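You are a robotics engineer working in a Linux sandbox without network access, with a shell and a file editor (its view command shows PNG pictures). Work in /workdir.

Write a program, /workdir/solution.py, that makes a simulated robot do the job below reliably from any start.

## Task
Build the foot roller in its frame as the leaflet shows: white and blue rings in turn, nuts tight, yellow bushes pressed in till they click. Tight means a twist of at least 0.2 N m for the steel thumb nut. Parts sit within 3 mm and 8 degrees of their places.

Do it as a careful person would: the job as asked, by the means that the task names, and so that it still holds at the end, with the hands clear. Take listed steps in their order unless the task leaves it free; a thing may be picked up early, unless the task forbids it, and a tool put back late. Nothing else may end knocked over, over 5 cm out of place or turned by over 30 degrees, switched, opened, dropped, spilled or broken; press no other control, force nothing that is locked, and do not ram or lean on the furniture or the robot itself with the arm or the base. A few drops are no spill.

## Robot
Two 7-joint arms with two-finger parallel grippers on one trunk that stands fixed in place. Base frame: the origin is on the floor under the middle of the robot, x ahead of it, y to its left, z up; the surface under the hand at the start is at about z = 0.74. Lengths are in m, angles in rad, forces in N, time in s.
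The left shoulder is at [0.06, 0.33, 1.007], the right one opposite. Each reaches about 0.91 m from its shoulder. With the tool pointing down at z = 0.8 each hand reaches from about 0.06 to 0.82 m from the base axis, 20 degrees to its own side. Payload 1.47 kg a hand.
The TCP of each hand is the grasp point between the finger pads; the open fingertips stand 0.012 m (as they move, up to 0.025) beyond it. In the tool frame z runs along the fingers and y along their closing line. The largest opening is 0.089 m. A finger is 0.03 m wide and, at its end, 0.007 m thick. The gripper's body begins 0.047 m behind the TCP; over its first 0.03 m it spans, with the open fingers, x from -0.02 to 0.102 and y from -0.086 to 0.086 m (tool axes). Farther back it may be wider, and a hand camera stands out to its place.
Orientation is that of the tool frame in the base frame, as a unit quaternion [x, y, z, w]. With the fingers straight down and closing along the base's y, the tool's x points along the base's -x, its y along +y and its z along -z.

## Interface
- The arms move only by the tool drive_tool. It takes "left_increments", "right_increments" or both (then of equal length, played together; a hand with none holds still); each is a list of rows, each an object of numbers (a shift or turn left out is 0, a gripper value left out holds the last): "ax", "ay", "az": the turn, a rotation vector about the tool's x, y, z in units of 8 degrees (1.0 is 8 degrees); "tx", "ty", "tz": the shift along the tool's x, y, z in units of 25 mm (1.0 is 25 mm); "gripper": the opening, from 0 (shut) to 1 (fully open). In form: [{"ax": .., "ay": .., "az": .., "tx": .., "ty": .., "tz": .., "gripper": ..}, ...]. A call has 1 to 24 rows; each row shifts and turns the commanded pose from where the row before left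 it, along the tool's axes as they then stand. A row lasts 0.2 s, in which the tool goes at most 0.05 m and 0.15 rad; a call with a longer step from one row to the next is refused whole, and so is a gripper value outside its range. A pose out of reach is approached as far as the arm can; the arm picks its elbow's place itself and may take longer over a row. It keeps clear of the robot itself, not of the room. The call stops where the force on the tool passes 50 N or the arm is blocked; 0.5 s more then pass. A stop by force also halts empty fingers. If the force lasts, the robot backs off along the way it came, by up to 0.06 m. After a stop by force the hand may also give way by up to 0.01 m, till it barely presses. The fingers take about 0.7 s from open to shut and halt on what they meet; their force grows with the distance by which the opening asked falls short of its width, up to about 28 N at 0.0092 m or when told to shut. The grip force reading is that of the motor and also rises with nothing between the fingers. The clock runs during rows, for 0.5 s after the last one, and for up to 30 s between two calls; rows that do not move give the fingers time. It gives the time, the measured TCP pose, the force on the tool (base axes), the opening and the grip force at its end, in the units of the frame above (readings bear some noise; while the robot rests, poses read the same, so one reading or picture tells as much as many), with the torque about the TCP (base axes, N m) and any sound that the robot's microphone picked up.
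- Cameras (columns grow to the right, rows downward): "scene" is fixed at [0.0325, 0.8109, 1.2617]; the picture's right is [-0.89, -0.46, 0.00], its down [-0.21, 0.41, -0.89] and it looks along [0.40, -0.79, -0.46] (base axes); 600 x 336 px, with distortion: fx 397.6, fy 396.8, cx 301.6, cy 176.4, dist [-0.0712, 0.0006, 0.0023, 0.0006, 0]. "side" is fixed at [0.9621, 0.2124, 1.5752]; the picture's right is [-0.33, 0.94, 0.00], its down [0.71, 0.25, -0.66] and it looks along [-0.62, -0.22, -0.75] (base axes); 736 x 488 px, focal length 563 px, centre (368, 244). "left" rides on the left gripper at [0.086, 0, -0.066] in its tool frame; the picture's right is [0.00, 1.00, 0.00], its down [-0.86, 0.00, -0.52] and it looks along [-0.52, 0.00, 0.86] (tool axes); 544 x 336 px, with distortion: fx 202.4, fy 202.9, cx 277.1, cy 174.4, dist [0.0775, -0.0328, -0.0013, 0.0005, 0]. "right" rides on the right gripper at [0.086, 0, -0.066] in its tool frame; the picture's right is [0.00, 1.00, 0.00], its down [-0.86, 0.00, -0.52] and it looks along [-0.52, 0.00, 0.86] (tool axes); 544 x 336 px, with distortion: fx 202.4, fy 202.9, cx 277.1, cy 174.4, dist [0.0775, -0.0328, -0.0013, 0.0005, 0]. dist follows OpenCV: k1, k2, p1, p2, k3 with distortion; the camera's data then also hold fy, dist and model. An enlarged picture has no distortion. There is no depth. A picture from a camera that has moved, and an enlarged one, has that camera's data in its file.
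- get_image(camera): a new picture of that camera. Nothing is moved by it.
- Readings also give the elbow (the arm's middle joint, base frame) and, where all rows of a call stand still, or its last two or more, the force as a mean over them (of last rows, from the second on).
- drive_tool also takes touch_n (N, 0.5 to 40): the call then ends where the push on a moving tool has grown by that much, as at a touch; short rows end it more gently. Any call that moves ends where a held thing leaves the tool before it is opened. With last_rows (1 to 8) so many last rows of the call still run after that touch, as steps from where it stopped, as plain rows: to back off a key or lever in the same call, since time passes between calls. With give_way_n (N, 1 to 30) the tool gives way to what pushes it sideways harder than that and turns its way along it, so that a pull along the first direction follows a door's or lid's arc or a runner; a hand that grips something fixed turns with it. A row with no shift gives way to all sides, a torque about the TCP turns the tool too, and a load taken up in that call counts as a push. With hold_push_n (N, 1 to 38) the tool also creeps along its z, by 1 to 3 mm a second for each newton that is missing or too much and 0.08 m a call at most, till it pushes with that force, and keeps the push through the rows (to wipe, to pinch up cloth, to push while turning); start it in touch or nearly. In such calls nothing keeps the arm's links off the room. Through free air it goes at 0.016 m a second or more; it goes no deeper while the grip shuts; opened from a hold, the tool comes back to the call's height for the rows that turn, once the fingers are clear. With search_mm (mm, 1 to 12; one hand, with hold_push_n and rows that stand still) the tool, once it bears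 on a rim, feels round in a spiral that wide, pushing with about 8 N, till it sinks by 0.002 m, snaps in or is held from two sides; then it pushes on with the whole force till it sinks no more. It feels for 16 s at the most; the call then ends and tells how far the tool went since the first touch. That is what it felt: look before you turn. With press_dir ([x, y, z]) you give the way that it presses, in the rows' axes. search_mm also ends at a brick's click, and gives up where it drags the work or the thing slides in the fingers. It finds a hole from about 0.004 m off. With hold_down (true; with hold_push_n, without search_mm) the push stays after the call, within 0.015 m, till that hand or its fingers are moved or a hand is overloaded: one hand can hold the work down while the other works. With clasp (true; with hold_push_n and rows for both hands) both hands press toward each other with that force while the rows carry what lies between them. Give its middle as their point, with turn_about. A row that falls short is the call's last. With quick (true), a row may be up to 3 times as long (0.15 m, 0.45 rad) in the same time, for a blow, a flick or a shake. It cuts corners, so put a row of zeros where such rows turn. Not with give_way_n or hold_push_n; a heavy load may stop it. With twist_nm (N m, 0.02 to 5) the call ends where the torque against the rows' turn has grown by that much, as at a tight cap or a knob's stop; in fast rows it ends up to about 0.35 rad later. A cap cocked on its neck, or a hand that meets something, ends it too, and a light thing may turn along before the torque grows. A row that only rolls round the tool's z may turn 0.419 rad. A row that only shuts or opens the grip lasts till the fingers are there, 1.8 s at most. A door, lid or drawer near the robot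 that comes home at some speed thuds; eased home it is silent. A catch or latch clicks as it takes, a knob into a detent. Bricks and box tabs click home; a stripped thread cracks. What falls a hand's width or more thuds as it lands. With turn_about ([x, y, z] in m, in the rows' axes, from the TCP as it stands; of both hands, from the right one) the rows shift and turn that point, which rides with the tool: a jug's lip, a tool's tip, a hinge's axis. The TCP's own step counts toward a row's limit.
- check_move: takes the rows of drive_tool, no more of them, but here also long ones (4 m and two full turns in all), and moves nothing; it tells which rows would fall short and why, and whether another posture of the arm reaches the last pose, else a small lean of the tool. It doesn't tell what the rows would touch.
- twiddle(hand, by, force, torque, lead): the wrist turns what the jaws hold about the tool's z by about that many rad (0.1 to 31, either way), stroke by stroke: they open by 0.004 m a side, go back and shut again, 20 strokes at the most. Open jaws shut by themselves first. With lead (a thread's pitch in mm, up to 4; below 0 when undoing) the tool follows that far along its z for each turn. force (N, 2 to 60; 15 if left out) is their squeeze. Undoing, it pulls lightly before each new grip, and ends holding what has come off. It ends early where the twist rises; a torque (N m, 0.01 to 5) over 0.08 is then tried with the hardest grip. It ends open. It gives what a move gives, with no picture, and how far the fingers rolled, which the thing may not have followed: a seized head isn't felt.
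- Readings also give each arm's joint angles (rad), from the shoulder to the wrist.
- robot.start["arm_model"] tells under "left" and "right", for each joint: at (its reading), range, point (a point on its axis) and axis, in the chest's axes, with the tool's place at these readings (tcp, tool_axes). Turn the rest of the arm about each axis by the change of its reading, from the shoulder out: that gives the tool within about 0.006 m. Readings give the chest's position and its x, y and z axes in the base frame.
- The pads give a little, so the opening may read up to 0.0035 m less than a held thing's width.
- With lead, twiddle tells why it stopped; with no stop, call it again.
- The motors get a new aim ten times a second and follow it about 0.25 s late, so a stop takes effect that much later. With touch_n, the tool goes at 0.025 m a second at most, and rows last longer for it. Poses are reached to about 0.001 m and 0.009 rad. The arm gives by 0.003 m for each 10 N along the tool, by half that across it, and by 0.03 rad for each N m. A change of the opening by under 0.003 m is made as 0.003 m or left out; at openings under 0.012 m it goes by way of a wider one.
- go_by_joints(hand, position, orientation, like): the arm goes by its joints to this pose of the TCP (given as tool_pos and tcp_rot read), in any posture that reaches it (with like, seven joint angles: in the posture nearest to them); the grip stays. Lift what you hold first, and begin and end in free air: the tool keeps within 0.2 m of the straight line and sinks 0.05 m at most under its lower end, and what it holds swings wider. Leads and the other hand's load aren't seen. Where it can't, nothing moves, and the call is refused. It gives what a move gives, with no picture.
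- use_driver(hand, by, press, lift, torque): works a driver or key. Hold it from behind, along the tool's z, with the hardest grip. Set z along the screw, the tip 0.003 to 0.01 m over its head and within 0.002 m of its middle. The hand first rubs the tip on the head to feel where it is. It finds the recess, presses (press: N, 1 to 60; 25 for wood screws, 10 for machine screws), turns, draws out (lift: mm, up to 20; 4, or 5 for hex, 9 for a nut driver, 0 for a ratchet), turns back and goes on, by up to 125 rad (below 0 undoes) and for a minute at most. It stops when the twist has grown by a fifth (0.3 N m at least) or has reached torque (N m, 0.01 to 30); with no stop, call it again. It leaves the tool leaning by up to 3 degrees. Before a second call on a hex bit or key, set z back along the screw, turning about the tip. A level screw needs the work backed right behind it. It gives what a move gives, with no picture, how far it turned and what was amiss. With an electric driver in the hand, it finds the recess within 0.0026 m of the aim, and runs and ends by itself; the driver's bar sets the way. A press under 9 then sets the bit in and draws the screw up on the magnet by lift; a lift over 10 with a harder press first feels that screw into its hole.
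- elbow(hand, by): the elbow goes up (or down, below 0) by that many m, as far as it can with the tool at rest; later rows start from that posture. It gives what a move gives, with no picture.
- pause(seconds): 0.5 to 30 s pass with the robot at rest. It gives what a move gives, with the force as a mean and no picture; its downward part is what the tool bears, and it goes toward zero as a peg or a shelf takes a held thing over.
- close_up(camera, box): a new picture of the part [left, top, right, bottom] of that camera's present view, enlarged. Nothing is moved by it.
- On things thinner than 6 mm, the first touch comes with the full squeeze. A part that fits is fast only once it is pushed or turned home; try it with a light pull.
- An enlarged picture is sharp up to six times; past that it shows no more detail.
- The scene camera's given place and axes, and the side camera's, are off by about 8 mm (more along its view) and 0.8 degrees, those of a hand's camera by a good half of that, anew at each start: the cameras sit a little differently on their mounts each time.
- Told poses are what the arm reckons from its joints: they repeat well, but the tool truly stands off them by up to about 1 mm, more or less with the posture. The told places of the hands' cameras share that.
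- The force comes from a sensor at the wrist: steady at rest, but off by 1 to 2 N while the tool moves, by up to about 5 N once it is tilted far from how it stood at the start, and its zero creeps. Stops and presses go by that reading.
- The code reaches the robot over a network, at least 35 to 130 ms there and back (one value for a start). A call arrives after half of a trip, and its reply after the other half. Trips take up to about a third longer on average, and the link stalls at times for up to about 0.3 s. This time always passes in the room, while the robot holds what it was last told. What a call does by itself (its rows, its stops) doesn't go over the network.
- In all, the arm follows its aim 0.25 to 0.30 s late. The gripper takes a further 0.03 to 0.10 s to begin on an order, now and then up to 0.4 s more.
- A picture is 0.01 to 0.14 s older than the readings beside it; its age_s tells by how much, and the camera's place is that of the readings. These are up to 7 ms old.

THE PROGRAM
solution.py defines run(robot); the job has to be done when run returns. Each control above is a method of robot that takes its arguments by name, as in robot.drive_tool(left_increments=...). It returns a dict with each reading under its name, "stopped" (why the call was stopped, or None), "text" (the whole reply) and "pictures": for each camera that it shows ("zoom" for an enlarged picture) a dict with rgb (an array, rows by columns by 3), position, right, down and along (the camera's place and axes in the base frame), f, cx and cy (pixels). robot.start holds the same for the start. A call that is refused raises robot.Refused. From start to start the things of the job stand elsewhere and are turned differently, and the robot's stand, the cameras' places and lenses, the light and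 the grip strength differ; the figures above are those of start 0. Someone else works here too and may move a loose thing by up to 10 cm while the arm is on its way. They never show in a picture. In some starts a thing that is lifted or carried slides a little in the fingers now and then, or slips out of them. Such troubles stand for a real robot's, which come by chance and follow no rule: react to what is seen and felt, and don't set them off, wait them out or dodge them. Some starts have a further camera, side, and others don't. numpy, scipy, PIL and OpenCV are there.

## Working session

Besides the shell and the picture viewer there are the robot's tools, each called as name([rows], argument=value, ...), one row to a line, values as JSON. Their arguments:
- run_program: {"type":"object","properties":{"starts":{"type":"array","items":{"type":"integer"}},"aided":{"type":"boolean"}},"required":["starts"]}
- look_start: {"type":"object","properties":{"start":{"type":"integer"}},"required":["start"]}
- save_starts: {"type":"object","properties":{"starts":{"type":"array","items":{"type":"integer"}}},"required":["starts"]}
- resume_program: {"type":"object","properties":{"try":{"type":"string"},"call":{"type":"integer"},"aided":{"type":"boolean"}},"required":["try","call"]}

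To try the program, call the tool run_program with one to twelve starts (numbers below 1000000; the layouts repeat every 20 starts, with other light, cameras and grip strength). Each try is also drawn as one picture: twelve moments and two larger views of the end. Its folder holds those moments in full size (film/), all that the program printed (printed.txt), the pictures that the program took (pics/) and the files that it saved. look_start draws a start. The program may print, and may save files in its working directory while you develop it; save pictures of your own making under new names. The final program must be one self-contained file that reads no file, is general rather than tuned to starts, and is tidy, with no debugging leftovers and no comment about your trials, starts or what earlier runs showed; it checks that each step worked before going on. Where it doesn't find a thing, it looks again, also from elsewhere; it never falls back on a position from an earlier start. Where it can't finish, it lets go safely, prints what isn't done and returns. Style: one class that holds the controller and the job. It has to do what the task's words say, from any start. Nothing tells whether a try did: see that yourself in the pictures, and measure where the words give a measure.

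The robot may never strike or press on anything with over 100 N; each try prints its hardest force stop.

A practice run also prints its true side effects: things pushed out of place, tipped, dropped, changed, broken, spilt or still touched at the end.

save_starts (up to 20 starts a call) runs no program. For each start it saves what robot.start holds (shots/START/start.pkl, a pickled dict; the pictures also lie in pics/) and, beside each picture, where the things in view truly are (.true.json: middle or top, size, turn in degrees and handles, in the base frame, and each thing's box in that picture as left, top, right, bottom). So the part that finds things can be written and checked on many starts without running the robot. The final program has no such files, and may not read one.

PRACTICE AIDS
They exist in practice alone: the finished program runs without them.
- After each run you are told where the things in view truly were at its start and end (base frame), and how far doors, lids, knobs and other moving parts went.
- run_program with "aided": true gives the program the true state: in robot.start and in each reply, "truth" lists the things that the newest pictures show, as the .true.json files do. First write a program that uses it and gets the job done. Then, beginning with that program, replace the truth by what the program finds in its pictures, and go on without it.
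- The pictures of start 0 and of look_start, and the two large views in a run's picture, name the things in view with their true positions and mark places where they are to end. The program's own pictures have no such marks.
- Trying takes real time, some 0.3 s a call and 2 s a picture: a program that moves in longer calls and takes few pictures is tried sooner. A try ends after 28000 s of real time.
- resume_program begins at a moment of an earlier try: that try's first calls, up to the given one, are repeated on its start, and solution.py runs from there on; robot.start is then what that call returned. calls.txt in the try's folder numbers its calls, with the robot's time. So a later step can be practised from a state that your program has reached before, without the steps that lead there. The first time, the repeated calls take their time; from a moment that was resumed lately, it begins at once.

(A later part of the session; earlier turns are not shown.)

```bash
cd /workdir; cat src/00_head.py src/05_shapes.py src/10_ctrl.py
```

```text
"""Builds the foot roller FR-10 in its frame, in the order of the leaflet.

Poses are 4x4 matrices in the base frame. Lengths are in metres, angles in radians.
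"""
import re
from contextlib import suppress
from itertools import product
from types import SimpleNamespace

import cv2
import numpy as np
from scipy.ndimage import distance_transform_edt, label, maximum_filter
from scipy.spatial.transform import Rotation

MM = 0.001
DEG = np.pi / 180
UP = np.array([0.0, 0.0, 1.0])

# The robot.
SIDE = {"left": 1, "right": -1}
OTHER = {"left": "right", "right": "left"}
SHOULDER = np.array([0.06, 0.33, 1.007])
ARM_LENGTH, FOLDED_LENGTH, WRIST_BACK, WRIST_ASIDE = 0.649, 0.15, 0.247, 0.076
PALM = 47 * MM
FULL_GAP, SPARE_GAP = 0.089, 0.012
ROW_SHIFT, ROW_TURN = 0.025, 8 * DEG
WRIST_RANGE = 2.65

# The bench, mapped in square cells.
TABLE_Z, TRAVEL_Z, HIGH_Z = 0.74, 0.94, 1.03
CELL = 2 * MM
SURVEY = ((0.0, 0.1), (0.0, 0.38))
MAP_X, MAP_Y = np.arange(0.1, 1.0, CELL), np.arange(-0.74, 0.74, CELL)
MAP = np.stack(np.meshgrid(MAP_X, MAP_Y, [0.0], indexing="ij"), -1)[:, :, 0]

# The frame, from the middle of its lower plate's top; y runs along it.
FRAME_Z = 14 * MM
SHAFT_Y, POST_Y = 30 * MM, 76 * MM
COLLAR_TOP, PLATE_TOP, SHAFT_TOP, STUD_TOP = 18 * MM, 121 * MM, 137 * MM, 139 * MM
HEX_TOP, FLANGE, COLLAR_FOOT = 108 * MM, 9.5 * MM, 123.2 * MM
JIG_HALF = np.array([39, 116]) * MM
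# One side of the jig and the frame as columns: x, y, half the size along x and y, top.
RELIEF = np.array([[0, 58, 39, 58, -10], [0, 45, 28, 45, 0], [33, 54, 4, 13, 3], [-33, 54, 4, 13, 3], [0, 95, 13, 4, 3],
                   [30, 106, 6, 6, -4], [-30, 106, 6, 6, -4], [0, 30, 12, 12, 18], [0, 76, 6, 6, 139]]) * MM

# Fitting the parts.
TRIES = 8
NUT_PITCH, NUT_TWIST, LEAST_TWIST = 1 * MM, 0.35, 0.26
PRESS_GAP, PRESS_FORCE = 13 * MM, 36
FLIP_ALONG, FLIP_LEAN = 60 * MM, 1.05

# The shafts' stand.
STAND_HALF = np.array([20, 68]) * MM
STAND_PITCH, STAND_TOP, STORED_SHAFT_TOP = 35 * MM, 20 * MM, 143 * MM


def pose(position=(0, 0, 0), turn=(0, 0, 0)):
    """The pose with this position and rotation vector."""
    matrix = np.eye(4)
    matrix[:3, :3] = Rotation.from_rotvec(turn).as_matrix()
    matrix[:3, 3] = position
    return matrix


def upright(position, yaw=0.0):
    """The pose of a thing that stands level."""
    return pose(position, yaw * UP)


def hand_pose(position, yaw, lean=0.0):
    """The tool pointing down; a positive lean raises its camera."""
    return upright(position, yaw) @ pose(turn=(0, np.pi + lean, 0))


def shifted(matrix, by):
    return pose(by) @ matrix


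def carry(matrix, points):
    """Points taken from a pose's own frame into the frame it is given in."""
    return np.asarray(points, float) @ matrix[:3, :3].T + matrix[:3, 3]


def distance(first, second):
    """How far apart two poses are, seen from above."""
    return np.hypot(*(first[:2, 3] - second[:2, 3]))


def turn_of(matrix):
    return Rotation.from_matrix(matrix[:3, :3]).as_rotvec()


def yaw_of(matrix):
    return np.arctan2(-matrix[0, 1], matrix[1, 1])


def tilt_of(matrix):
    return np.arccos(np.clip(matrix[2, 2], -1, 1))


def wrap(angle, period=2 * np.pi):
    return (angle + period / 2) % period - period / 2


def solve(misfits, values, tolerance, rounds):
    """The values that make the misfits small; misfits over the tolerance count less and less."""
    for _ in range(rounds):
        errors = misfits(values)
        slopes = np.column_stack([misfits(values + 1e-5 * way) - errors for way in np.eye(len(values))]) / 1e-5
        weights = (1 + (errors / tolerance) ** 2) ** -0.25
        values = values - np.linalg.lstsq(slopes * weights[:, None], errors * weights, rcond=None)[0]
    return values


def unit(vectors):
    return vectors / np.maximum(np.linalg.norm(vectors, axis=-1, keepdims=True), 1e-12)


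# ---------------------------------------------------------------------- the shapes of the parts
# An outline is a function of the eye's place. It gives points on the part's visible edges with the
# edges' directions, six numbers a row, in the part's own frame, whose origin is the middle of its top.

def polygon(radii, angles, centre=(0, 0)):
    return np.stack([radii * np.cos(angles), radii * np.sin(angles)], -1) + centre


def circle(radius, centre=(0, 0), corners=36):
    return polygon(radius, (np.arange(corners) + 0.5) * 2 * np.pi / corners, centre)


def rectangle(half_x, half_y, centre=(0, 0)):
    return np.array([[1, 1], [-1, 1], [-1, -1], [1, -1]]) * (half_x, half_y) + centre


def ribbed(root, tip, count):
    angles = (np.arange(count)[:, None] + (0.15, 0.365, 0.635, 0.85)) * 2 * np.pi / count
    return polygon(np.tile((root, tip, tip, root), count), angles.ravel())


def rim(eye, corners, z, face=(1, 0), pieces=1):
    """The seen part of a level edge that borders a face which looks (upward, outward) by so much."""
    sides = np.roll(corners, -1, 0) - corners
    flat = (corners[:, None] + sides[:, None] * ((np.arange(pieces) + 0.5) / pieces)[:, None]).reshape(-1, 2)
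    points = np.column_stack([flat, np.full(len(flat), z)])
    along = np.column_stack([unit(sides).repeat(pieces, 0), np.zeros(len(flat))])
    normals = unit(face[0] * UP + face[1] * np.cross(along, UP))
    return np.hstack([points, along])[np.sum(normals * unit(eye - points), 1) > 0.1]


def flanks(eye, radius, low, high, centre=(0, 0), pieces=4):
    """The two sides of an upright cylinder as they stand out against the background."""
    toward = eye[:2] - centre
    angles = np.arctan2(toward[1], toward[0]) + np.array([-1, 1]) * np.arccos(radius / np.hypot(*toward).clip(radius))
    return np.array([[*spot, z, 0, 0, 1] for spot in polygon(radius, angles, centre)
                     for z in np.linspace(low, high, pieces + 2)[1:-1]])


def hexagon_hole(eye):
    return np.vstack([rim(eye, circle(9.55 * MM, corners=6), 0, pieces=5),
                      rim(eye, circle(7.17 * MM, corners=6), -2 * MM, (1, -1), pieces=8)])


def blue_outline(eye):
    return np.vstack([hexagon_hole(eye), rim(eye, ribbed(17.1 * MM, 19.1 * MM, 18), 0)])


def white_outline(eye):
    edges = [hexagon_hole(eye), rim(eye, circle(18.55 * MM), 0)]
    for spot in polygon(19.8 * MM, np.arange(6) * 60 * DEG):
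        knob = np.array([*spot, -9 * MM])
        sight = unit(eye - knob)
        across = unit(np.cross(sight, UP + 1e-6))
        spokes = circle(1, corners=18) @ np.array([across, np.cross(sight, across)])
        points = knob + 7.27 * MM * spokes
        level_with_top = points - sight * points[:, 2:] / max(sight[2], 0.05)
        seen = np.minimum(np.hypot(*points[:, :2].T), np.hypot(*level_with_top[:, :2].T)) > 20 * MM
        edges.append(np.hstack([points, np.cross(sight, spokes)])[seen])
    return np.vstack(edges)


def nut_outline(eye):
    return np.vstack([rim(eye, ribbed(12.55 * MM, 13.7 * MM, 20), 0), rim(eye, circle(3.35 * MM), 0)])


def bush_outline(eye):
    return np.vstack([rim(eye, circle(12.54 * MM), -0.35 * MM), rim(eye, circle(4.2 * MM, corners=24), 0),
                      rim(eye, circle(12.54 * MM), -9.5 * MM, (0, 1)), flanks(eye, 12.54 * MM, -9.5 * MM, 0)])


def slab_outline(eye):
    """The plate without its label, from above or below."""
    if eye[2] < -5.5 * MM:
        return slab_outline(eye * (1, 1, -1) - 11 * MM * UP) * (1, 1, -1, 1, 1, -1) - (0, 0, 11 * MM, 0, 0, 0)
    corners = rectangle(89.5 * MM, 22.85 * MM)
    edge, foot = rim(eye, corners, 0, (0.22, -1), pieces=24), rim(eye, corners, -9.6 * MM, (0, 1), pieces=24)
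    edges = [edge[np.abs(edge[:, :2]).min(1) < 17 * MM], edge[np.abs(edge[:, 0]) < 84 * MM],
             foot[np.abs(foot[:, 0]) < 84 * MM]]
    for x in (-1, 1):
        edges += [rim(eye, circle(8.35 * MM, (x * SHAFT_Y, 0), 24), -1.15 * MM, (1, -1)),
                  rim(eye, circle(3.5 * MM, (x * POST_Y, 0), 16), -1.3 * MM, (1, -1))]
    return np.vstack(edges)


def plate_outline(eye):
    return np.vstack([slab_outline(eye), rim(eye, rectangle(11.15 * MM, 6.15 * MM), 0, pieces=10)])


def shaft_outline(eye):
    collar = rim(eye, circle(11.1 * MM), -119 * MM)
    sight = unit(eye[:2])
    hidden = (np.abs(collar[:, :2] @ (sight[1], -sight[0])) < 7.5 * MM) & (collar[:, :2] @ sight < 0)
    return np.vstack([rim(eye, circle(2.6 * MM, corners=16), 0), flanks(eye, 3.94 * MM, -23 * MM, -3 * MM, pieces=10),
                      collar[~hidden], rim(eye, circle(11.1 * MM), -123.2 * MM, (0, 1))])


def frame_outline(eye):
    """The frame's label and white bushes; its origin is the middle of the lower plate's top."""
    edges = [rim(eye, rectangle(5.08 * MM, 15.08 * MM, (-19 * MM, 0)), 0, pieces=12)]
    for centre in ((0, -SHAFT_Y), (0, SHAFT_Y)):
        bush = circle(12.03 * MM, centre)
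        edges += [rim(eye, bush, 0, (0, 1)), rim(eye, bush, 13.45 * MM, (0, -1)),
                  flanks(eye, 12.03 * MM, 0, 13.45 * MM, centre),
                  rim(eye, circle(4.1 * MM, centre, 24), 12.35 * MM, (1, -1))]
    return np.vstack(edges)


def standing_shaft_outline(eye):
    """The shaft's outline with its origin under the collar, about which it can sway in the frame."""
    return shaft_outline(eye - COLLAR_FOOT * UP) + (0, 0, COLLAR_FOOT, 0, 0, 0)


def turned(bore, *discs):
    """The rough outline, from any side, of a part made of discs (radius, bottom, top; mm) on one axis."""
    bore, discs, spokes = bore * MM, np.array(discs) * MM, circle(1, corners=24)
    rims = [(radius, z) for radius, *ends in discs for z in ends] + [(bore, discs[:, 1].min()), (bore, discs[:, 2].max())]
    rims = [[*(radius * spoke), z, -spoke[1], spoke[0], 0] for radius, z in rims for spoke in spokes[::1 + (radius < 5 * MM)]]

    def outline(eye):
        edges = np.vstack([rims] + [flanks(eye, *disc, pieces=int((disc[2] - disc[1]) / (3 * MM))) for disc in discs])
        rays = edges[:, None, :3] + unit(eye - edges[:, :3])[:, None] * np.arange(1, 25, 1.5)[:, None] * MM
        out, z = np.hypot(rays[..., :1], rays[..., 1:2]), rays[..., 2:]
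        inside = (out > bore + 0.1 * MM) & (out < discs[:, 0] - 0.1 * MM) & (z > discs[:, 1]) & (z < discs[:, 2])
        return edges[~inside.any((1, 2))]

    return outline


def part_kind(name, outline, colour, height, half, width, hold, period, waist=0, solid=None):
    """Sizes in mm: half its footprint, its width in the grip, the fingertips' height over its underside.

    A part is gripped along its own y, and fits the same way after a turn by its period (degrees).
    Its solid is the outline by which it is known when it has fallen, with the origin at its waist below the top.
    """
    return SimpleNamespace(name=name, outline=outline, colour=colour, height=height * MM, half=np.array(half) * MM,
                           width=width * MM, hold=hold * MM, period=period * DEG, waist=waist * MM, solid=solid)


SHAFT = part_kind("shaft", shaft_outline, "shiny", 136, (11, 11), 12, 86, 60)
WHITE = part_kind("white ring", white_outline, "white", 18, (27, 27), 49, 4, 60, 9, turned(9, (18.5, -9, 9)))
BLUE = part_kind("blue ring", blue_outline, "blue", 18, (19, 19), 37, 4, 60, 9, turned(9, (18.4, -9, 9)))
PLATE = part_kind("top plate", plate_outline, "dark", 11, (90, 23), 46, 2.5, 180)
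NUT = part_kind("thumb nut", nut_outline, "shiny", 15, (14, 14), 27, 4, 18, 5, turned(3.3, (13.3, -5, 5), (7.5, -10, -5)))
BUSH = part_kind("yellow bush", bush_outline, "yellow", 16, (12.5, 12.5), 25, 7.5, 15, 4.75,
                 turned(4.2, (12.5, -4.75, 4.75), (8, -11.25, -4.75)))
RINGS = (WHITE, BLUE)


def corners_of(kind):
    """The corners of the box round a part."""
    return [(*corner, z) for corner in rectangle(*kind.half) for z in (0, -kind.height)]


def tipped_plate(roll=0.0, pitch=0.0):
    """The plate's pose over a spot on the mat when it is turned so about its middle and touches the mat."""
    place = pose(turn=(roll, pitch, 0)) @ pose(PLATE.height / 2 * UP)
    return shifted(place, -carry(place, corners_of(PLATE))[:, 2].min() * UP)


def plate_grip(along, lean, on_edge=False):
    """The tool's pose over the spot where a plate lies, or stands on its edge, that it grips."""
    height = (31 if on_edge else 1.5) * MM + 15 * MM * abs(np.sin(lean))
    return hand_pose((along, 0, height), 0, lean) @ pose(-fingertip(PLATE.height if on_edge else PLATE.width) * UP)


def leaflet():
    """The parts in the order of the leaflet, each with its pose in the frame."""
    steps = [(SHAFT, side * SHAFT_Y, SHAFT_TOP) for side in (1, -1)]
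    for layer in range(5):
        top, white_y = COLLAR_TOP + (layer + 1) * WHITE.height, (-1) ** layer * SHAFT_Y
        steps += [(BLUE, -white_y, top), (WHITE, white_y, top)]
    steps.append((PLATE, 0, PLATE_TOP))
    steps += [(NUT, side * POST_Y, PLATE_TOP + NUT.height) for side in (1, -1)]
    steps += [(BUSH, side * SHAFT_Y, PLATE_TOP + FLANGE) for side in (1, -1)]
    return [SimpleNamespace(kind=kind, pose=upright((0, y, top), 0 if kind in RINGS else np.pi / 2))
            for kind, y, top in steps]


def fingertip(gap):
    """How far the fingertips stand beyond the TCP."""
    return 25 * MM - 13 * MM * (gap / FULL_GAP) ** 3.2


def gripper_boxes(gap):
    """The gripper's +y half with the wrist, as boxes: from and to along the tool's x, y and z."""
    pad, tip = gap / 2 / MM, fingertip(gap) / MM
    finger = [[-15, 15, pad, pad + 8, tip - 41, tip], [-9, 9, pad, pad + 14, tip - 41, tip - 8],
              [-14, 14, pad, pad + 16, -47, tip - 41]]
    link = np.linspace((pad + 14, tip - 42), (55 + 0.76 * pad, -38 - 0.58 * pad), 5)
    return MM * np.array(finger + [[-9, 9, pad, out, -85, front] for out, front in zip(link[1:, 0], link[:-1, 1])] + [
        [-25, 28, 0, 54, -80, -47], [-32, 33, 0, 54, -115, -75], [-39, 39, 0, 54, -170, -115],
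        [-58, 0, 0, 18, -116, -77], [0, 110, 0, 18, -115, -63], [-60, 60, 0, 60, -300, -170]])


def column(place, half, top):
    """Points that fill a thing from the bench up; a square footprint stands for a round one."""
    if half[0] == half[1]:
        flat = np.vstack([circle(half[0], corners=int(half[0] / MM) + 2), circle(half[0] / 2, corners=8)])
    else:
        flat = np.stack(np.meshgrid(*(np.linspace(-h, h, int(h / (3.5 * MM)) + 2) for h in half)), -1).reshape(-1, 2)
    flat = flat @ place[:2, :2].T + place[:2, 3]
    return np.vstack([np.column_stack([flat, np.full(len(flat), z)]) for z in np.arange(top, TABLE_Z - 5 * MM, -12 * MM)])


class FootRoller:
    """The controller of both arms and the job they do. One hand works at a time."""

    def __init__(self, robot):
        self.robot = robot
        self.state = robot.start
        self.hand = "left"
        self.aim = self.tool()
        self.lens = {hand: robot.start["pictures"][hand] for hand in SIDE}
        self.mount = {hand: np.linalg.inv(self.tool(hand)) @ self.told_camera(self.lens[hand]) for hand in SIDE}
        self.mount_error = {hand: np.eye(4) for hand in SIDE}
        self.frames = {}      # the frame's pose as each arm measures it
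        self.stand, self.stand_score = None, 0.35
        self.things = []      # loose parts where they were last seen
        self.fitted = []      # parts that are in, with their poses in the frame
        self.held = None      # the part in the hand, with its pose in the tool's frame
        self.astray = None    # where a part left the hand, till it is seen again, and the other things at that time
        self.failed = []      # grips that were tried in vain
        self.clicks = 0
        self.mat = np.zeros((len(MAP_X), len(MAP_Y)), bool)

    @property
    def frame(self):
        return self.frames[self.hand]

    # ------------------------------------------------------------------ the arms

    def reading(self, name, hand=None):
        return np.asarray(self.state[f"{hand or self.hand}_{name}"])

    def tool(self, hand=None):
        """The measured pose of a hand's TCP."""
        return pose(self.reading("tool_pos", hand), Rotation.from_quat(self.reading("tcp_rot", hand)).as_rotvec())

    @staticmethod
    def shoulder(hand):
        return SHOULDER * (1, SIDE[hand], 1)

    def bearing(self, hand, point):
        """The direction in which a point lies from a hand's shoulder."""
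        away = point - self.shoulder(hand)
        return np.arctan2(away[1], away[0])

    def wrist_angle(self, hand, target):
        """Roughly where the last joint stands when the tool is at this pose."""
        return wrap(SIDE[hand] * (yaw_of(target) - self.bearing(hand, target[:3, 3])) - np.pi)

    def stretch(self, hand, target):
        """How far the wrist is from the shoulder at this pose."""
        toward = self.shoulder(hand) - carry(target, (0, 0, -WRIST_BACK))
        along = toward @ target[:3, 2]
        return np.hypot(along, np.linalg.norm(toward - along * target[:3, 2]) - WRIST_ASIDE)

    def reaches(self, hand, target):
        """Whether a hand can take this pose, and the same one at the height of travel."""
        bearing, slant = self.bearing(hand, target[:3, 3]), np.hypot(*target[:2, 2])
        stretches = [self.stretch(hand, place) for place in (target, self.raised(target))]
        return (FOLDED_LENGTH < min(stretches) and max(stretches) < ARM_LENGTH - 10 * MM
                and abs(self.wrist_angle(hand, target)) < WRIST_RANGE and SIDE[hand] * bearing > -72 * DEG
                and (slant < 0.6 or np.sign(target[2, 0]) * target[:2, 2] @ polygon(1, bearing) > 0.8 * slant))

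    def drawn_in(self, target):
        """The pose, moved toward the shoulder as far as the reach asks."""
        inward = -unit((target[:3, 3] - self.shoulder(self.hand)) * (1, 1, 0))
        return next(place for place in (shifted(target, inward * by) for by in np.arange(0, 1, 0.005))
                    if self.stretch(self.hand, place) < ARM_LENGTH - 12 * MM)

    def path(self, targets, speed):
        """Poses, one for each row, along straight legs that start and end gently."""
        start, poses, side = self.aim, [], SIDE[self.hand]
        joint = self.reading("joint angles")[6]
        wrist = joint + wrap(self.wrist_angle(self.hand, start) - joint)
        for end in targets:
            sweep = self.bearing(self.hand, end[:3, 3]) - self.bearing(self.hand, start[:3, 3])
            swing = wrap(yaw_of(end) - yaw_of(start))
            if abs(swing) + abs(sweep) > 0.6:
                swing = side * (self.wrist_angle(self.hand, end) - wrist) + sweep
            wrist += side * (swing - sweep)
            rest = turn_of(np.linalg.inv(upright((0, 0, 0), swing) @ start) @ end)
            shift = end[:3, 3] - start[:3, 3]
            length = max(np.linalg.norm(shift) / (0.2 * speed), np.hypot(swing, np.linalg.norm(rest)) / 0.135)
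            count = int(np.ceil(length)) + (2 if length > 1 else 0) or 1
            steps = np.minimum(np.minimum(np.arange(1, count + 1), np.arange(count, 0, -1)), 3)
            for share in np.cumsum(steps) / steps.sum():
                step = upright((0, 0, 0), share * swing) @ start @ pose(turn=share * rest)
                step[:3, 3] = start[:3, 3] + share * shift
                poses.append(step)
            start = end
        return poses

    def play(self, poses, gap=None, **options):
        """Drives the hand through the poses; returns why it stopped early, or None."""
        for first in range(0, len(poses), 24):
            before, rows = self.aim, []
            for target in poses[first:first + 24]:
                step = np.linalg.inv(before) @ target
                values = np.concatenate([step[:3, 3] / ROW_SHIFT, turn_of(step) / ROW_TURN])
                rows.append(dict(zip(("tx", "ty", "tz", "ax", "ay", "az"), np.round(values, 5).tolist())))
                before = target
            if gap is not None:
                rows[0]["gripper"] = float(np.clip(gap / FULL_GAP, 0, 1))
            self.state = self.robot.drive_tool(**{f"{self.hand}_increments": rows}, **options)
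            self.clicks += any(sound in self.state["text"] for sound in ("snap", "click"))
            miss = np.linalg.inv(before) @ self.tool()
            trust = 1.0 if self.state["stopped"] or np.linalg.norm(miss[:3, 3]) > 2 * MM else 0.35
            self.aim = before @ pose(trust * miss[:3, 3], trust * turn_of(miss))
            if self.state["stopped"]:
                if self.held and "left the tool" in self.state["stopped"]:
                    self.lose_hold()
                return self.state["stopped"]
        return None

    def note_grip(self, kind, grip, source):
        """Notes that the hand holds a part, with the tool's pose in the part's frame and where it came from."""
        self.held, self.astray = SimpleNamespace(kind=kind, pose=np.linalg.inv(grip), source=source, chances=0), None

    def note_astray(self, near):
        """Notes that the part at hand lies somewhere near a pose, and which other things are accounted for."""
        others = [thing for thing in self.things if distance(thing.pose, near) > 15 * MM]
        self.held, self.astray = None, SimpleNamespace(pose=near, others=others)

    def lose_hold(self):
        held = self.held
        self.note_astray(self.tool())
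        if held.kind is SHAFT:
            self.things.append(SimpleNamespace(kind=SHAFT, pose=held.source, score=2.0))
        raise RuntimeError(f"the {held.kind.name} has slipped out of the fingers")

    def move(self, *targets, gap=None, speed=0.2, rest=1):
        """Moves through free air and rests there for some rows."""
        for legs, tolerance in ((targets, 3 * MM), (targets[-1:], 8 * MM)):
            stopped = self.play(self.path(legs, speed) + [legs[-1]] * rest, gap)
            if stopped:
                raise RuntimeError(f"the {self.hand} arm {stopped}")
            if np.linalg.norm(self.tool()[:3, 3] - legs[-1][:3, 3]) < tolerance:
                return
        raise RuntimeError(f"the {self.hand} arm fell short of its aim")

    def feel(self, target, force, speed=0.02):
        """Moves slowly toward a pose; tells whether it met something on the way."""
        return self.play(self.path([target], speed), touch_n=force) is not None

    def grip(self, gap):
        self.play([self.aim], gap)

    def raised(self, target, height=TRAVEL_Z):
        return shifted(target, max(height - target[2, 3], 0) * UP)

    def travel(self, target, gap=None, rest=1):
        """Goes to a pose over everything that stands on the bench, keeping in front of the leaflet."""
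        legs = [self.raised(self.aim), self.raised(target), target]
        if self.frames and abs(target[1, 3] - self.aim[1, 3]) > 0.05:
            limit = max(frame[0, 3] for frame in self.frames.values()) + 0.12
            legs[1:1] = [shifted(leg, (limit - leg[0, 3], 0, 0)) for leg in legs[:2] if leg[0, 3] > limit]
        self.move(*[leg for leg, last in zip(legs, [self.aim] + legs) if not np.allclose(leg, last)] or [target],
                  gap=gap, rest=rest)

    def untwist(self):
        """Brings the arm back to its plain posture, high over the bench, if it has wound itself away from that."""
        joints, heading = self.reading("joint angles"), -SIDE[self.hand] * self.bearing(self.hand, self.aim[:3, 3])
        if abs(joints[0] - heading) + abs(joints[2]) > 1.8 or abs(joints[4]) > 1.5 or joints[5] < 0:
            high = self.drawn_in(self.raised(hand_pose(self.aim[:3, 3], yaw_of(self.aim)), HIGH_Z))
            wrist = np.clip(self.wrist_angle(self.hand, high), -WRIST_RANGE, WRIST_RANGE)
            if self.play(self.path([self.raised(self.aim), high], 0.2)) is None and self.tool()[2, 3] > TRAVEL_Z:
                with suppress(self.robot.Refused):
                    self.state = self.robot.go_by_joints(
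                        hand=self.hand, position=high[:3, 3].tolist(),
                        orientation=Rotation.from_matrix(high[:3, :3]).as_quat().tolist(),
                        like=np.array([heading, joints[1], 0, joints[3], 0, abs(joints[5]), wrist]).tolist())
            self.aim = self.tool()

    def park(self):
        side = SIDE[self.hand]
        self.travel(hand_pose((0.33, side * 0.52, HIGH_Z), side * 2.4), rest=0)
        self.untwist()

    def use(self, hand):
        """Makes this hand the working one, with the other out of its way."""
        if hand != self.hand:
            self.park()
            self.hand = hand
            self.aim = self.tool()

    def use_near(self, point):
        """Changes hands if a point lies well over on the other hand's side."""
        if SIDE[self.hand] * (point[1] - self.frame[1, 3] / 2) < -0.06:
            self.use(OTHER[self.hand])

    # ------------------------------------------------------------------ the cameras

    @staticmethod
    def told_camera(picture):
        axes = np.array([picture["right"], picture["down"], picture["along"]]).T
        return pose(picture["position"], Rotation.from_matrix(axes).as_rotvec())

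    def view(self, picture):
        """A picture of the hand's camera with its corrected place and the tool's pose at that time."""
        told = self.told_camera(picture)
        return SimpleNamespace(
            rgb=picture["rgb"], told=told, camera=told @ self.mount_error[self.hand],
            tool=self.tool(), dist=picture.get("dist"),
            focal=np.array([picture["f"], picture.get("fy", picture["f"])]),
            centre=np.array([picture["cx"], picture["cy"]]) - 0.5)

    @staticmethod
    def project(view, points, camera=None):
        """Pixel coordinates of points."""
        camera = view.camera if camera is None else camera
        local = (np.asarray(points) - camera[:3, 3]) @ camera[:3, :3]
        flat = local[..., :2] / np.maximum(local[..., 2:], 1e-3)
        if view.dist is not None:
            k1, k2, p1, p2, k3 = view.dist
            x, y = flat[..., 0], flat[..., 1]
            r2 = np.minimum(x * x + y * y, 2.7)
            radial = 1 + r2 * (k1 + r2 * (k2 + r2 * k3))
            flat = np.stack([x * radial + 2 * p1 * x * y + p2 * (r2 + 2 * x * x),
                             y * radial + 2 * p2 * x * y + p1 * (r2 + 2 * y * y)], -1)
        return flat * view.focal + view.centre

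    def wide(self):
        return self.view(self.robot.get_image(camera=self.hand)["pictures"][self.hand])

    def zoom(self, outline, place, margin):
        """An enlarged picture of an outline with a margin round it."""
        lens = self.view(self.lens[self.hand])
        lens.camera = self.tool() @ self.mount[self.hand] @ self.mount_error[self.hand]
        pixels, size = self.trace(lens, outline, place)[1], np.array(lens.rgb.shape[1::-1])
        part = np.max((np.ptp(pixels, axis=0) + 2 * margin * self.scale(lens, place)) / size)
        if part > 0.8:
            return self.wide()
        half = size / 2 * max(part, 1 / 6)
        middle = np.clip((pixels.min(0) + pixels.max(0)) / 2, half, size - half)
        box = np.round(np.concatenate([middle - half, middle + half])).astype(int).tolist()
        return self.view(self.robot.close_up(camera=self.hand, box=box)["pictures"]["zoom"])
```

```bash
cd /workdir; cat src/20_fit.py src/30_find.py src/40_plan.py
```

```text
    # ------------------------------------------------------------------ fitting outlines to pictures

    def trace(self, view, outline, place):
        """An outline's points in the part's frame, their pixels and their normals in the picture."""
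        edges = outline(carry(np.linalg.inv(place), view.camera[:3, 3]))
        pixels = self.project(view, carry(place, edges[:, :3]))
        ahead = self.project(view, carry(place, edges[:, :3] + 0.1 * MM * edges[:, 3:]))
        return edges[:, :3], pixels, unit(ahead - pixels) @ [[0, 1], [-1, 0]]

    @staticmethod
    def scale(view, place):
        """Pixels for each metre at a place."""
        return view.focal[0] / max((place[:3, 3] - view.camera[:3, 3]) @ view.camera[:3, 2], 0.02)

    @staticmethod
    def slopes(view, blur):
        """The change of colour across the picture along its columns and rows, in units of its grain."""
        smooth = cv2.GaussianBlur(np.sqrt(view.rgb.astype(np.float32) + 10), (0, 0), blur)
        slopes = np.stack(np.gradient(smooth, axis=(1, 0)), -1)
        return slopes / (np.median(np.sqrt(np.sum(slopes ** 2, (2, 3)))) + 0.02 / blur)

    def search(self, views, outline, guess, slack, step):
        """Poses on a grid round a guess, one for each turn; first that whose outline lies best on the pictures' edges."""
        merits = []
        for view in views:
            slopes = self.slopes(view, max(0.8, 0.35 * step * self.scale(view, guess)))
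            across = np.linalg.norm(slopes @ polygon(1, np.arange(8) * np.pi / 8).T.astype(np.float32), axis=2)
            across = np.maximum(across - np.roll(across, 4, 2), 0)
            merits.append(np.pad(across / (across + 4), ((1, 1), (1, 1), (0, 0))))
        radius = np.linalg.norm(self.trace(views[0], outline, guess)[0], axis=1).mean()
        ticks = [np.linspace(-s, s, 2 * int(s / size + 0.5) + 1) * (s >= size / 2)
                 for s, size in zip(slack, [step] * 3 + [step / radius] * 3)]
        shifts, turns = (np.stack(np.meshgrid(*three), -1).reshape(-1, 3) for three in (ticks[:3], ticks[3:]))
        found = []
        for turn in turns[np.linalg.norm(turns, axis=1) < np.pi + 0.01]:
            place, scores = guess @ pose(turn=turn), np.zeros(len(shifts))
            for view, merit in zip(views, merits):
                points, _, normals = self.trace(view, outline, place)
                bins = np.round(np.arctan2(normals[:, 1], normals[:, 0]) * 8 / np.pi).astype(int) % 8
                for batch in np.array_split(np.arange(len(shifts)), len(shifts) // 200 + 1):
                    pixels = self.project(view, carry(place, points) + (shifts[batch] @ guess[:3, :3].T)[:, None])
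                    cells = np.clip(np.round(pixels).astype(int) + 1, 0, np.array(merit.shape[1::-1]) - 1)
                    scores[batch] += merit[cells[..., 1], cells[..., 0], bins].mean(1)
            found.append((-scores.max(), len(found), guess @ pose(shifts[scores.argmax()], turn)))
        return [place for *_, place in sorted(found)]

    def match(self, view, slopes, outline, place, reach):
        """The picture's edges within reach of an outline, and the share of the outline that lies on one."""
        points, pixels, normals = self.trace(view, outline, place)
        scale, size = self.scale(view, place), np.array(slopes.shape[1::-1])
        inside = np.all((pixels > 2) & (pixels < size - 3), 1)
        if inside.sum() < 0.3 * len(points):
            return SimpleNamespace(view=view, points=points[:0], normals=normals[:0], levels=np.zeros(0), share=0.0)
        points, pixels, normals = points[inside], pixels[inside], normals[inside]
        offsets = np.linspace(-1, 1, 25) * max(reach * scale, 2.0)
        spots = (pixels[:, None] + offsets[:, None] * normals[:, None]).astype(np.float32)
        samples = np.stack([cv2.remap(np.ascontiguousarray(slopes[..., axis]), spots, None, cv2.INTER_CUBIC)
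                            for axis in (0, 1)], -1)
        across, along = (np.linalg.norm(np.einsum("nkca,na->nkc", samples, way), axis=2)
                         for way in (normals, normals @ [[0, 1], [-1, 0]]))
        before, here, after = across[:, :-2], across[:, 1:-1], across[:, 2:]
        peaks = (here >= before) & (here > after) & (here > 2.0) & (here > 1.3 * along[:, 1:-1])
        merit = peaks * np.sqrt(here) * np.exp(-(offsets[1:-1] / offsets[-1]) ** 2)
        found = np.flatnonzero(merit.max(1) > 0)
        at = (found, merit.argmax(1)[found])
        vertex = (after[at] - before[at]) / (2 * (2 * here[at] - before[at] - after[at]))
        offset = offsets[at[1] + 1] + vertex * (offsets[1] - offsets[0])
        return SimpleNamespace(view=view, points=points[found], normals=normals[found],
                               levels=np.sum(pixels[found] * normals[found], 1) + offset,
                               share=np.sum(np.abs(offset) < max(0.625 * reach * scale, 0.7)) / len(points))

    def misfit(self, matches, place, camera=None):
        """How far the matched edges lie from the outline, in millimetres."""
        pixels = self.project(matches.view, carry(place, matches.points), camera)
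        return (np.sum(pixels * matches.normals, 1) - matches.levels) / (self.scale(matches.view, place) * MM)

    def fit(self, views, outline, guess, slack, play=0.0, step=0.8 * MM, fine=0.4 * MM):
        """Finds a part in pictures; gives its pose and the share of its outline that is seen there.

        The part is sought within slack of the guess, in shifts along and turns about its own axes.
        The fine fit may also use the further play.
        """
        place = self.search(views, outline, guess, slack, step)[0]
        spread = np.maximum(slack, play) + np.zeros(6)
        free, slopes = spread > 0, [self.slopes(view, 1.0) for view in views]
        start = np.linalg.inv(guess) @ place
        values = np.concatenate([start[:3, 3], turn_of(start)])[free] / spread[free]

        def placed(values):
            change = np.zeros(6)
            change[free] = values * spread[free]
            return guess @ pose(change[:3], change[3:])

        def matched(reach):
            return [self.match(view, slope, outline, placed(values), reach) for view, slope in zip(views, slopes)]

        for reach in (1.5 * step, 2 * fine, 1.25 * fine, fine):
            sets = matched(reach)
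            values = solve(lambda v: np.concatenate([self.misfit(matches, placed(v)) for matches in sets] + [v ** 3 / 10 + v / 5]),
                           values, 0.2 * reach / MM, 4)
        sets = matched(fine)
        return SimpleNamespace(pose=placed(values), share=np.median([matches.share for matches in sets]), sets=sets)

    def sight(self, outline, guess, slack, play=0.0, step=0.8 * MM):
        """Takes a close picture of where a part should be and fits its outline there."""
        return self.fit([self.zoom(outline, guess, max(slack[:3]) + 5 * MM)], outline, guess, slack, play, step)

    # ------------------------------------------------------------------ finding things on the bench

    def chart(self, view, level=TABLE_Z + 12 * MM):
        """Maps of the bench that tell where a picture shows each colour."""
        spots = MAP + level * UP
        pixels = self.project(view, spots).astype(np.float32)
        sight = unit(spots - view.camera[:3, 3])
        seen = ((sight @ view.camera[:3, 2] > 0.55) & (sight[..., 2] < -0.5)
                & np.all((pixels > 1) & (pixels < np.array(view.rgb.shape[1::-1]) - 2), -1))
        cover = np.zeros(view.rgb.shape[:2], np.uint8)
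        for part in [part for part in self.fitted if self.frame[2, 3] + part.pose[2, 3] > level]:
            corners = self.project(view, carry(self.frame @ part.pose, corners_of(part.kind))).clip(-9999, 9999)
            cv2.fillConvexPoly(cover, cv2.convexHull(corners.astype(np.int32)), 1)
        seen &= cv2.remap(cover, pixels, None, cv2.INTER_NEAREST) == 0
        smooth = cv2.GaussianBlur(view.rgb.astype(np.float32), (0, 0), 0.6) + 4
        colour = cv2.remap(smooth, pixels, None, cv2.INTER_LINEAR)
        red, green, blue = colour.transpose(2, 0, 1)
        mat = seen & (green > 1.3 * red) & (green > 1.03 * blue)
        light = colour.mean(2) / (np.median(colour.mean(2)[mat]) if mat.any() else 100)
        mat &= light > 0.45
        ring = seen & (blue > 1.25 * green) & (blue > 1.7 * red)
        yellow = seen & (red > 2.1 * blue) & (green > 1.7 * blue) & (red > 0.9 * green)
        tan = seen & ~yellow & (red > 1.3 * blue) & (red > 0.95 * green) & (light > 1)
        grey = seen & ~(mat | ring | yellow | tan)
        return SimpleNamespace(view=view, seen=seen, mat=mat, blue=ring, yellow=yellow, tan=tan,
                               shiny=grey * np.clip(1.5 * light - 0.9, 0, 1),
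                               white=grey & (light > 1.35), steel=grey & (light > 0.75), dark=grey & (light < 1.1))

    @staticmethod
    def share_in(mask, outer, inner=0.0):
        """For each cell, the share of a mask in a ring about it."""
        steps = np.arange(-int(outer / CELL), int(outer / CELL) + 1) * CELL
        radii = np.hypot(*np.meshgrid(steps, steps))
        kernel = ((radii <= outer) & (radii >= inner)).astype(np.float32)
        return cv2.filter2D(mask.astype(np.float32), -1, kernel / kernel.sum())

    @staticmethod
    def cell(points):
        """The map's rows and columns of points."""
        cells = np.round((np.asarray(points)[..., :2] - (MAP_X[0], MAP_Y[0])) / CELL).astype(int)
        return cells[..., 0].clip(0, len(MAP_X) - 1), cells[..., 1].clip(0, len(MAP_Y) - 1)

    def best_block(self, chart, mask, half, yaws, likely):
        """The best of the likely places for a rectangle of one colour on the mat, with its score."""
        cells = np.argwhere(likely)
        middles = cells[::len(cells) // 1500 + 1] * CELL + (MAP_X[0], MAP_Y[0])
        grid = np.stack(np.meshgrid(*(np.arange(2 * MM - h, h, 5 * MM) for h in half + 15 * MM)), -1).reshape(-1, 2)
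        beyond = np.max(np.abs(grid) - half, 1)
        best = (0.0, np.eye(4))
        for yaw in yaws if len(cells) else ():
            spots = middles[:, None] + grid @ upright((0, 0, 0), yaw)[:2, :2].T
            scores = mask[self.cell(spots[:, beyond < 0])].mean(1) * chart.mat[self.cell(spots[:, beyond > 4 * MM])].mean(1)
            if scores.max() > best[0]:
                best = (scores.max(), upright((*middles[scores.argmax()], TABLE_Z), yaw))
        return best

    def spot_parts(self, chart):
        """The loose parts that a chart shows."""
        marked = (self.share_in(chart.white, 6 * MM) > 0.3) & (self.share_in(chart.dark, 22 * MM, 14 * MM) > 0.5)
        score, place = self.best_block(chart, chart.dark, PLATE.half, np.arange(0, 180, 5) * DEG, marked)
        things = [SimpleNamespace(kind=PLATE, pose=place @ tipped_plate(), score=score)] if score > 0.55 else []
        for kind, mask, hole, body in ((WHITE, chart.white, 8, 19), (BLUE, chart.blue, 8, 17),
                                       (BUSH, chart.yellow, 5, 11), (NUT, chart.steel, 4, 11)):
            margin = kind.half[0] + 11 * MM, kind.half[0] + 4 * MM
            scores = self.share_in(mask, body * MM, hole * MM) - self.share_in(mask, *margin)
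            scores = cv2.GaussianBlur(scores, (0, 0), 1) * (self.share_in(chart.mat, *margin) > 0.35)
            for row, col in np.argwhere((scores > 0.76) & (scores == maximum_filter(scores, 15))):
                place = upright((MAP_X[row], MAP_Y[col], TABLE_Z + kind.height))
                things.append(SimpleNamespace(kind=kind, pose=place, score=scores[row, col]))
        return things

    def on_fixture(self, points, margin=6 * MM):
        """Whether points lie over the jig or the shafts' stand."""
        return np.any([np.all(np.abs(carry(np.linalg.inv(place), points)[..., :2]) < half + margin, -1)
                       for place, half in ((self.frame, JIG_HALF), (self.stand, STAND_HALF)) if place is not None], 0)

    def in_line_with_spindle(self, point):
        """Whether a point lies on the axis of a shaft or post, where the parts belong to the frame."""
        x, y, _ = np.abs(carry(np.linalg.inv(self.frame), point))
        return min(np.hypot(x, y - SHAFT_Y), np.hypot(x, y - POST_Y)) < 10 * MM

    def look_round(self):
        """Takes a wide picture and brings the list of loose parts up to date."""
        chart = self.chart(self.wide())
        self.mat |= chart.mat
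        bare = self.share_in(chart.mat, 12 * MM) > 0.75
        self.things = [thing for thing in self.things if not bare[self.cell(thing.pose[:3, 3])]]
        for new in self.spot_parts(chart):
            if not self.on_fixture(new.pose[:3, 3]):
                same = [old for old in self.things if distance(old.pose, new.pose) < 22 * MM]
                if all(new.score > old.score - 0.1 for old in same):
                    self.forget(new.pose)
                    self.things.append(new)
        return chart

    def look_from_over(self, point, height=TRAVEL_Z, lean=0.3, turn=0.0):
        """Puts the camera over a point, as nearly as the arm allows, and looks round."""
        self.untwist()
        bearing = self.bearing(self.hand, point)
        out = max(np.hypot(*(point - self.shoulder(self.hand))[:2]) - 0.06, 0.3)
        spot = self.shoulder(self.hand)[:2] + polygon(out, bearing)
        self.travel(self.drawn_in(hand_pose((*spot, height), bearing + np.pi + turn, lean)), gap=FULL_GAP)
        return self.look_round()

    def find_frame(self):
        """Finds the frame roughly: a dark block with white marks in its middle."""
        for x, y in ((0.45, -0.1), (0.45, 0.08), (0.55, -0.2), (0.35, -0.3)):
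            self.travel(hand_pose((x, y, 1.05), np.pi, 0.45), gap=FULL_GAP)
            chart = self.chart(self.wide())
            likely = (self.share_in(chart.white, 40 * MM) > 0.09) & (self.share_in(chart.dark, 40 * MM) > 0.4)
            score, place = self.best_block(chart, chart.seen & ~chart.mat, JIG_HALF, np.arange(-30, 31, 5) * DEG, likely)
            if score > 0.8:
                return shifted(place, FRAME_Z * UP)
        raise RuntimeError("the frame was not found")

    def calibrate(self, guess):
        """Measures the frame's pose and the camera's seat on the hand from views of the frame."""
        side, sets = SIDE[self.hand], []
        near_yaw = side * self.bearing(self.hand, guess[:3, 3]) + 0.55
        for x, y, z, yaw, lean in ((-0.02, 0, 0.94, np.pi, 0.4), (0.03, -0.07, 0.95, np.pi, 0),
                                   (-0.05, 0, 1.03, np.pi, 0), (-0.07, 0.1, 0.95, np.pi, 0),
                                   (0, 0, 0.93, 4.1, 0), (-0.02, 0, 0.95, 2.1, -0.3),
                                   (0, 0, 0.93, 1.05, 0), (0, 0, 0.93, near_yaw, 0)):
            self.move(self.drawn_in(hand_pose((guess[0, 3] + x, guess[1, 3] + side * y, z), side * yaw, lean)), rest=3)
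            slack = (20 * MM, 20 * MM, 5 * MM, 0, 0, 0) if sets else (20 * MM, 20 * MM, 17 * MM, 0, 0, 5 * DEG)
            seen = self.sight(frame_outline, guess, slack, (0, 0, 0, 0.03, 0.03, 0.03), 1.2 * MM)
            if seen.share > 0.7:
                guess = guess if sets else upright(seen.pose[:3, 3], yaw_of(seen.pose))
                sets += seen.sets
        if len(sets) < 6:
            raise RuntimeError(f"the {self.hand} camera did not see the frame well enough")

        def solution(values):
            return pose(values[:3], values[3:6]), upright(guess[:3, 3] + values[6:9], yaw_of(guess) + values[9])

        def misfits(values):
            error, frame = solution(values)
            return np.concatenate([self.misfit(matches, frame, matches.view.told @ error) for matches in sets])

        self.mount_error[self.hand], self.frames[self.hand] = solution(solve(misfits, np.zeros(10), 0.15, 12))

    def survey(self, spots, turn=0.0):
        """Looks over the working hand's side of the bench, from spots given from the frame."""
        for x, y in spots:
            chart = self.look_from_over(self.frame[:3, 3] + (x, SIDE[self.hand] * y, 0), 1.05, 0.45, turn)
            score, place = self.best_block(chart, chart.tan, np.array([18, 55]) * MM, np.arange(-90, 90, 5) * DEG,
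                                           self.share_in(chart.tan, 14 * MM) > 0.7)
            if score > self.stand_score:
                self.stand_score, self.stand = score, place

    # ------------------------------------------------------------------ planning grips

    def depth_in_clutter(self):
        """For each cell, how far it lies inside the leaflet, the bins or unseen ground behind the jig."""
        free = cv2.morphologyEx(self.mat.astype(np.uint8), cv2.MORPH_CLOSE, np.ones((33, 33), np.uint8))
        return distance_transform_edt((free == 0) & (MAP_X[:, None] > self.frame[0, 3] + 0.1)) * CELL

    def obstacles(self, without=None):
        """Points in everything that the gripper must not touch."""
        frame, floor = self.frame, self.frame[2, 3]
        points = [column(frame @ pose((x, side * y, 0)), half, floor + top) for x, y, *half, top in RELIEF for side in (-1, 1)]
        if self.stand is not None:
            points.append(column(self.stand, STAND_HALF, TABLE_Z + STAND_TOP))
        points += [column(frame @ part.pose, part.kind.half, floor + part.pose[2, 3]) for part in self.fitted]
        points += [column(thing.pose, thing.kind.half, thing.pose[2, 3]) for thing in self.things if thing is not without]
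        depth = self.depth_in_clutter()[::3, ::3]
        rows, cols = np.nonzero((depth > 0) & (depth < 0.08))
        return np.vstack(points + [np.column_stack([MAP_X[3 * rows], MAP_Y[3 * cols], TABLE_Z + depth[rows, cols] / 0.3])])

    @staticmethod
    def room(target, gap, points, load=None):
        """How far the gripper at a pose, and a part that it carries, stay from the points."""
        local, boxes = carry(np.linalg.inv(target), points), gripper_boxes(gap)
        if load:
            corners = carry(load.pose, corners_of(load.kind))
            boxes = np.vstack([boxes, np.column_stack([corners.min(0), corners.max(0)]).ravel()])
        local[:, 1] = np.abs(local[:, 1])
        local = local[(local[:, 1] < 0.12) & (np.abs(local[:, 0]) < 0.19), None]
        outside = np.maximum(boxes[:, ::2] - local, local - boxes[:, 1::2])
        return np.min(np.linalg.norm(outside.clip(0), axis=2) + outside.max(2).clip(None, 0), initial=0.03)

    def way_is_free(self, target, points):
        """Whether the hand can carry its part straight to a pose."""
        rooms = (self.room(place, self.held.kind.width, points, self.held) for place in [self.aim] + self.path([target], 0.15))
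        least = min(next(rooms) - MM, 10 * MM)
        return self.reaches(self.hand, target) and all(room > least for room in rooms)

    @staticmethod
    def grip_pose(kind, lean=0.0):
        """The tool's pose in the frame of the part that it grips."""
        hold = kind.hold + max(15 * MM * abs(np.sin(lean)) - 2 * MM, 0)
        return hand_pose((0, 0, hold - kind.height), 0, lean) @ pose((-10 * MM * np.sin(lean), 0, -fingertip(kind.width)))

    def seat_turn(self, hand, kind, seat):
        """The seat, turned so that the jaws can close across the frame, or None if the hand cannot serve it."""
        options = []
        for turn in np.arange(0, 2 * np.pi - 0.01, kind.period):
            place = seat @ upright((0, 0, 0), turn)
            target = place @ self.grip_pose(kind)
            askew = abs(wrap(yaw_of(place) - yaw_of(self.frame) - np.pi / 2, np.pi))
            if self.reaches(hand, target):
                options.append((4 * askew + abs(self.wrist_angle(hand, target)), len(options), place))
        return min(options)[2] if options else None

    def failures(self, hand, target):
        """How often a hand has tried in vain to grip at about this pose."""
        return sum(plan.hand == hand and distance(plan.target, target) < 15 * MM
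                   and np.linalg.norm(turn_of(np.linalg.inv(plan.target) @ target)) < 0.35 for plan in self.failed)

    def plan_grip(self, thing, seat):
        """Chooses the hand, the side of the part and the lean with which there is room to take it."""
        kind, points, options = thing.kind, self.obstacles(thing), []
        serves = {hand: self.seat_turn(hand, kind, seat) is not None for hand in SIDE}
        failed = [(plan.hand, plan.lean) for plan in self.failed if distance(plan.target, thing.pose) < 30 * MM]
        for lean in (0, 0.15, -0.15, 0.3, -0.3, 0.45, 0.6):
            for turn in np.arange(0, 2 * np.pi - 0.01, kind.period):
                place = thing.pose @ upright((0, 0, 0), turn)
                target = place @ self.grip_pose(kind, lean)
                hands = [hand for hand in SIDE if self.reaches(hand, target) and failed.count((hand, lean)) < 2]
                room = self.room(target, kind.width + SPARE_GAP, points) if hands else 0
                for hand in hands:
                    cost = (-min(room, 12 * MM) / (4 * MM) + 10 * (room < 3 * MM) + 3 * (lean != 0 or not serves[hand])
                            + 2 * abs(lean) + 0.5 * (hand != self.hand) + 0.3 * abs(self.wrist_angle(hand, target) + 0.5)
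                            + 4 * (kind is SHAFT) * abs(wrap(yaw_of(place) - yaw_of(self.stand) - np.pi / 2, np.pi))
                            + 10 * max(-SIDE[hand] * (place[1, 3] - self.frame[1, 3]), 0))
                    options.append(SimpleNamespace(cost=cost, room=room, hand=hand, place=place, target=target,
                                                   lean=lean, direct=lean == 0 and serves[hand]))
            if any(option.direct and option.room > 6 * MM for option in options):
                break
        best = min(options, key=lambda option: option.cost, default=None)
        return best if best and best.room > -3 * MM else None

    def bare_spots(self, points):
        """Spots on the bare mat where the held part could lie, and the room that it would have there."""
        kind = self.held.kind
        taken = cv2.morphologyEx(self.mat.astype(np.uint8), cv2.MORPH_CLOSE, np.ones((9, 9), np.uint8)) == 0
        taken[self.cell(points)] = True
        clear = distance_transform_edt(~taken)[::8, ::8] * CELL - kind.half.mean()
        rows, cols = np.nonzero(clear > 10 * MM)
        heights = np.full(len(rows), self.frame[2, 3] - FRAME_Z + kind.height)
        return np.column_stack([MAP_X[8 * rows], MAP_Y[8 * cols], heights]), clear[rows, cols]

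    def free_place(self, hand):
        """A pose on the bare mat for the held part, from which a hand can take it with upright fingers."""
        kind, points, now = self.held.kind, self.obstacles(), self.tool() @ self.held.pose
        spots, clear = self.bare_spots(points)
        for spot in spots[np.argsort(np.linalg.norm(spots - now[:3, 3], axis=1) - 8 * np.minimum(clear, 0.05))]:
            if self.reaches(hand, hand_pose(spot, self.bearing(hand, spot) + np.pi)):
                for turn in (0, 1, -1, 2, -2, 3):
                    place = upright(spot, yaw_of(now) + turn)
                    target = place @ np.linalg.inv(self.held.pose)
                    if (self.reaches(self.hand, target)
                            and self.room(shifted(target, 5 * MM * UP), kind.width + SPARE_GAP, points, self.held) > 10 * MM):
                        return place
        raise RuntimeError(f"there is no free place for the {kind.name}")
```

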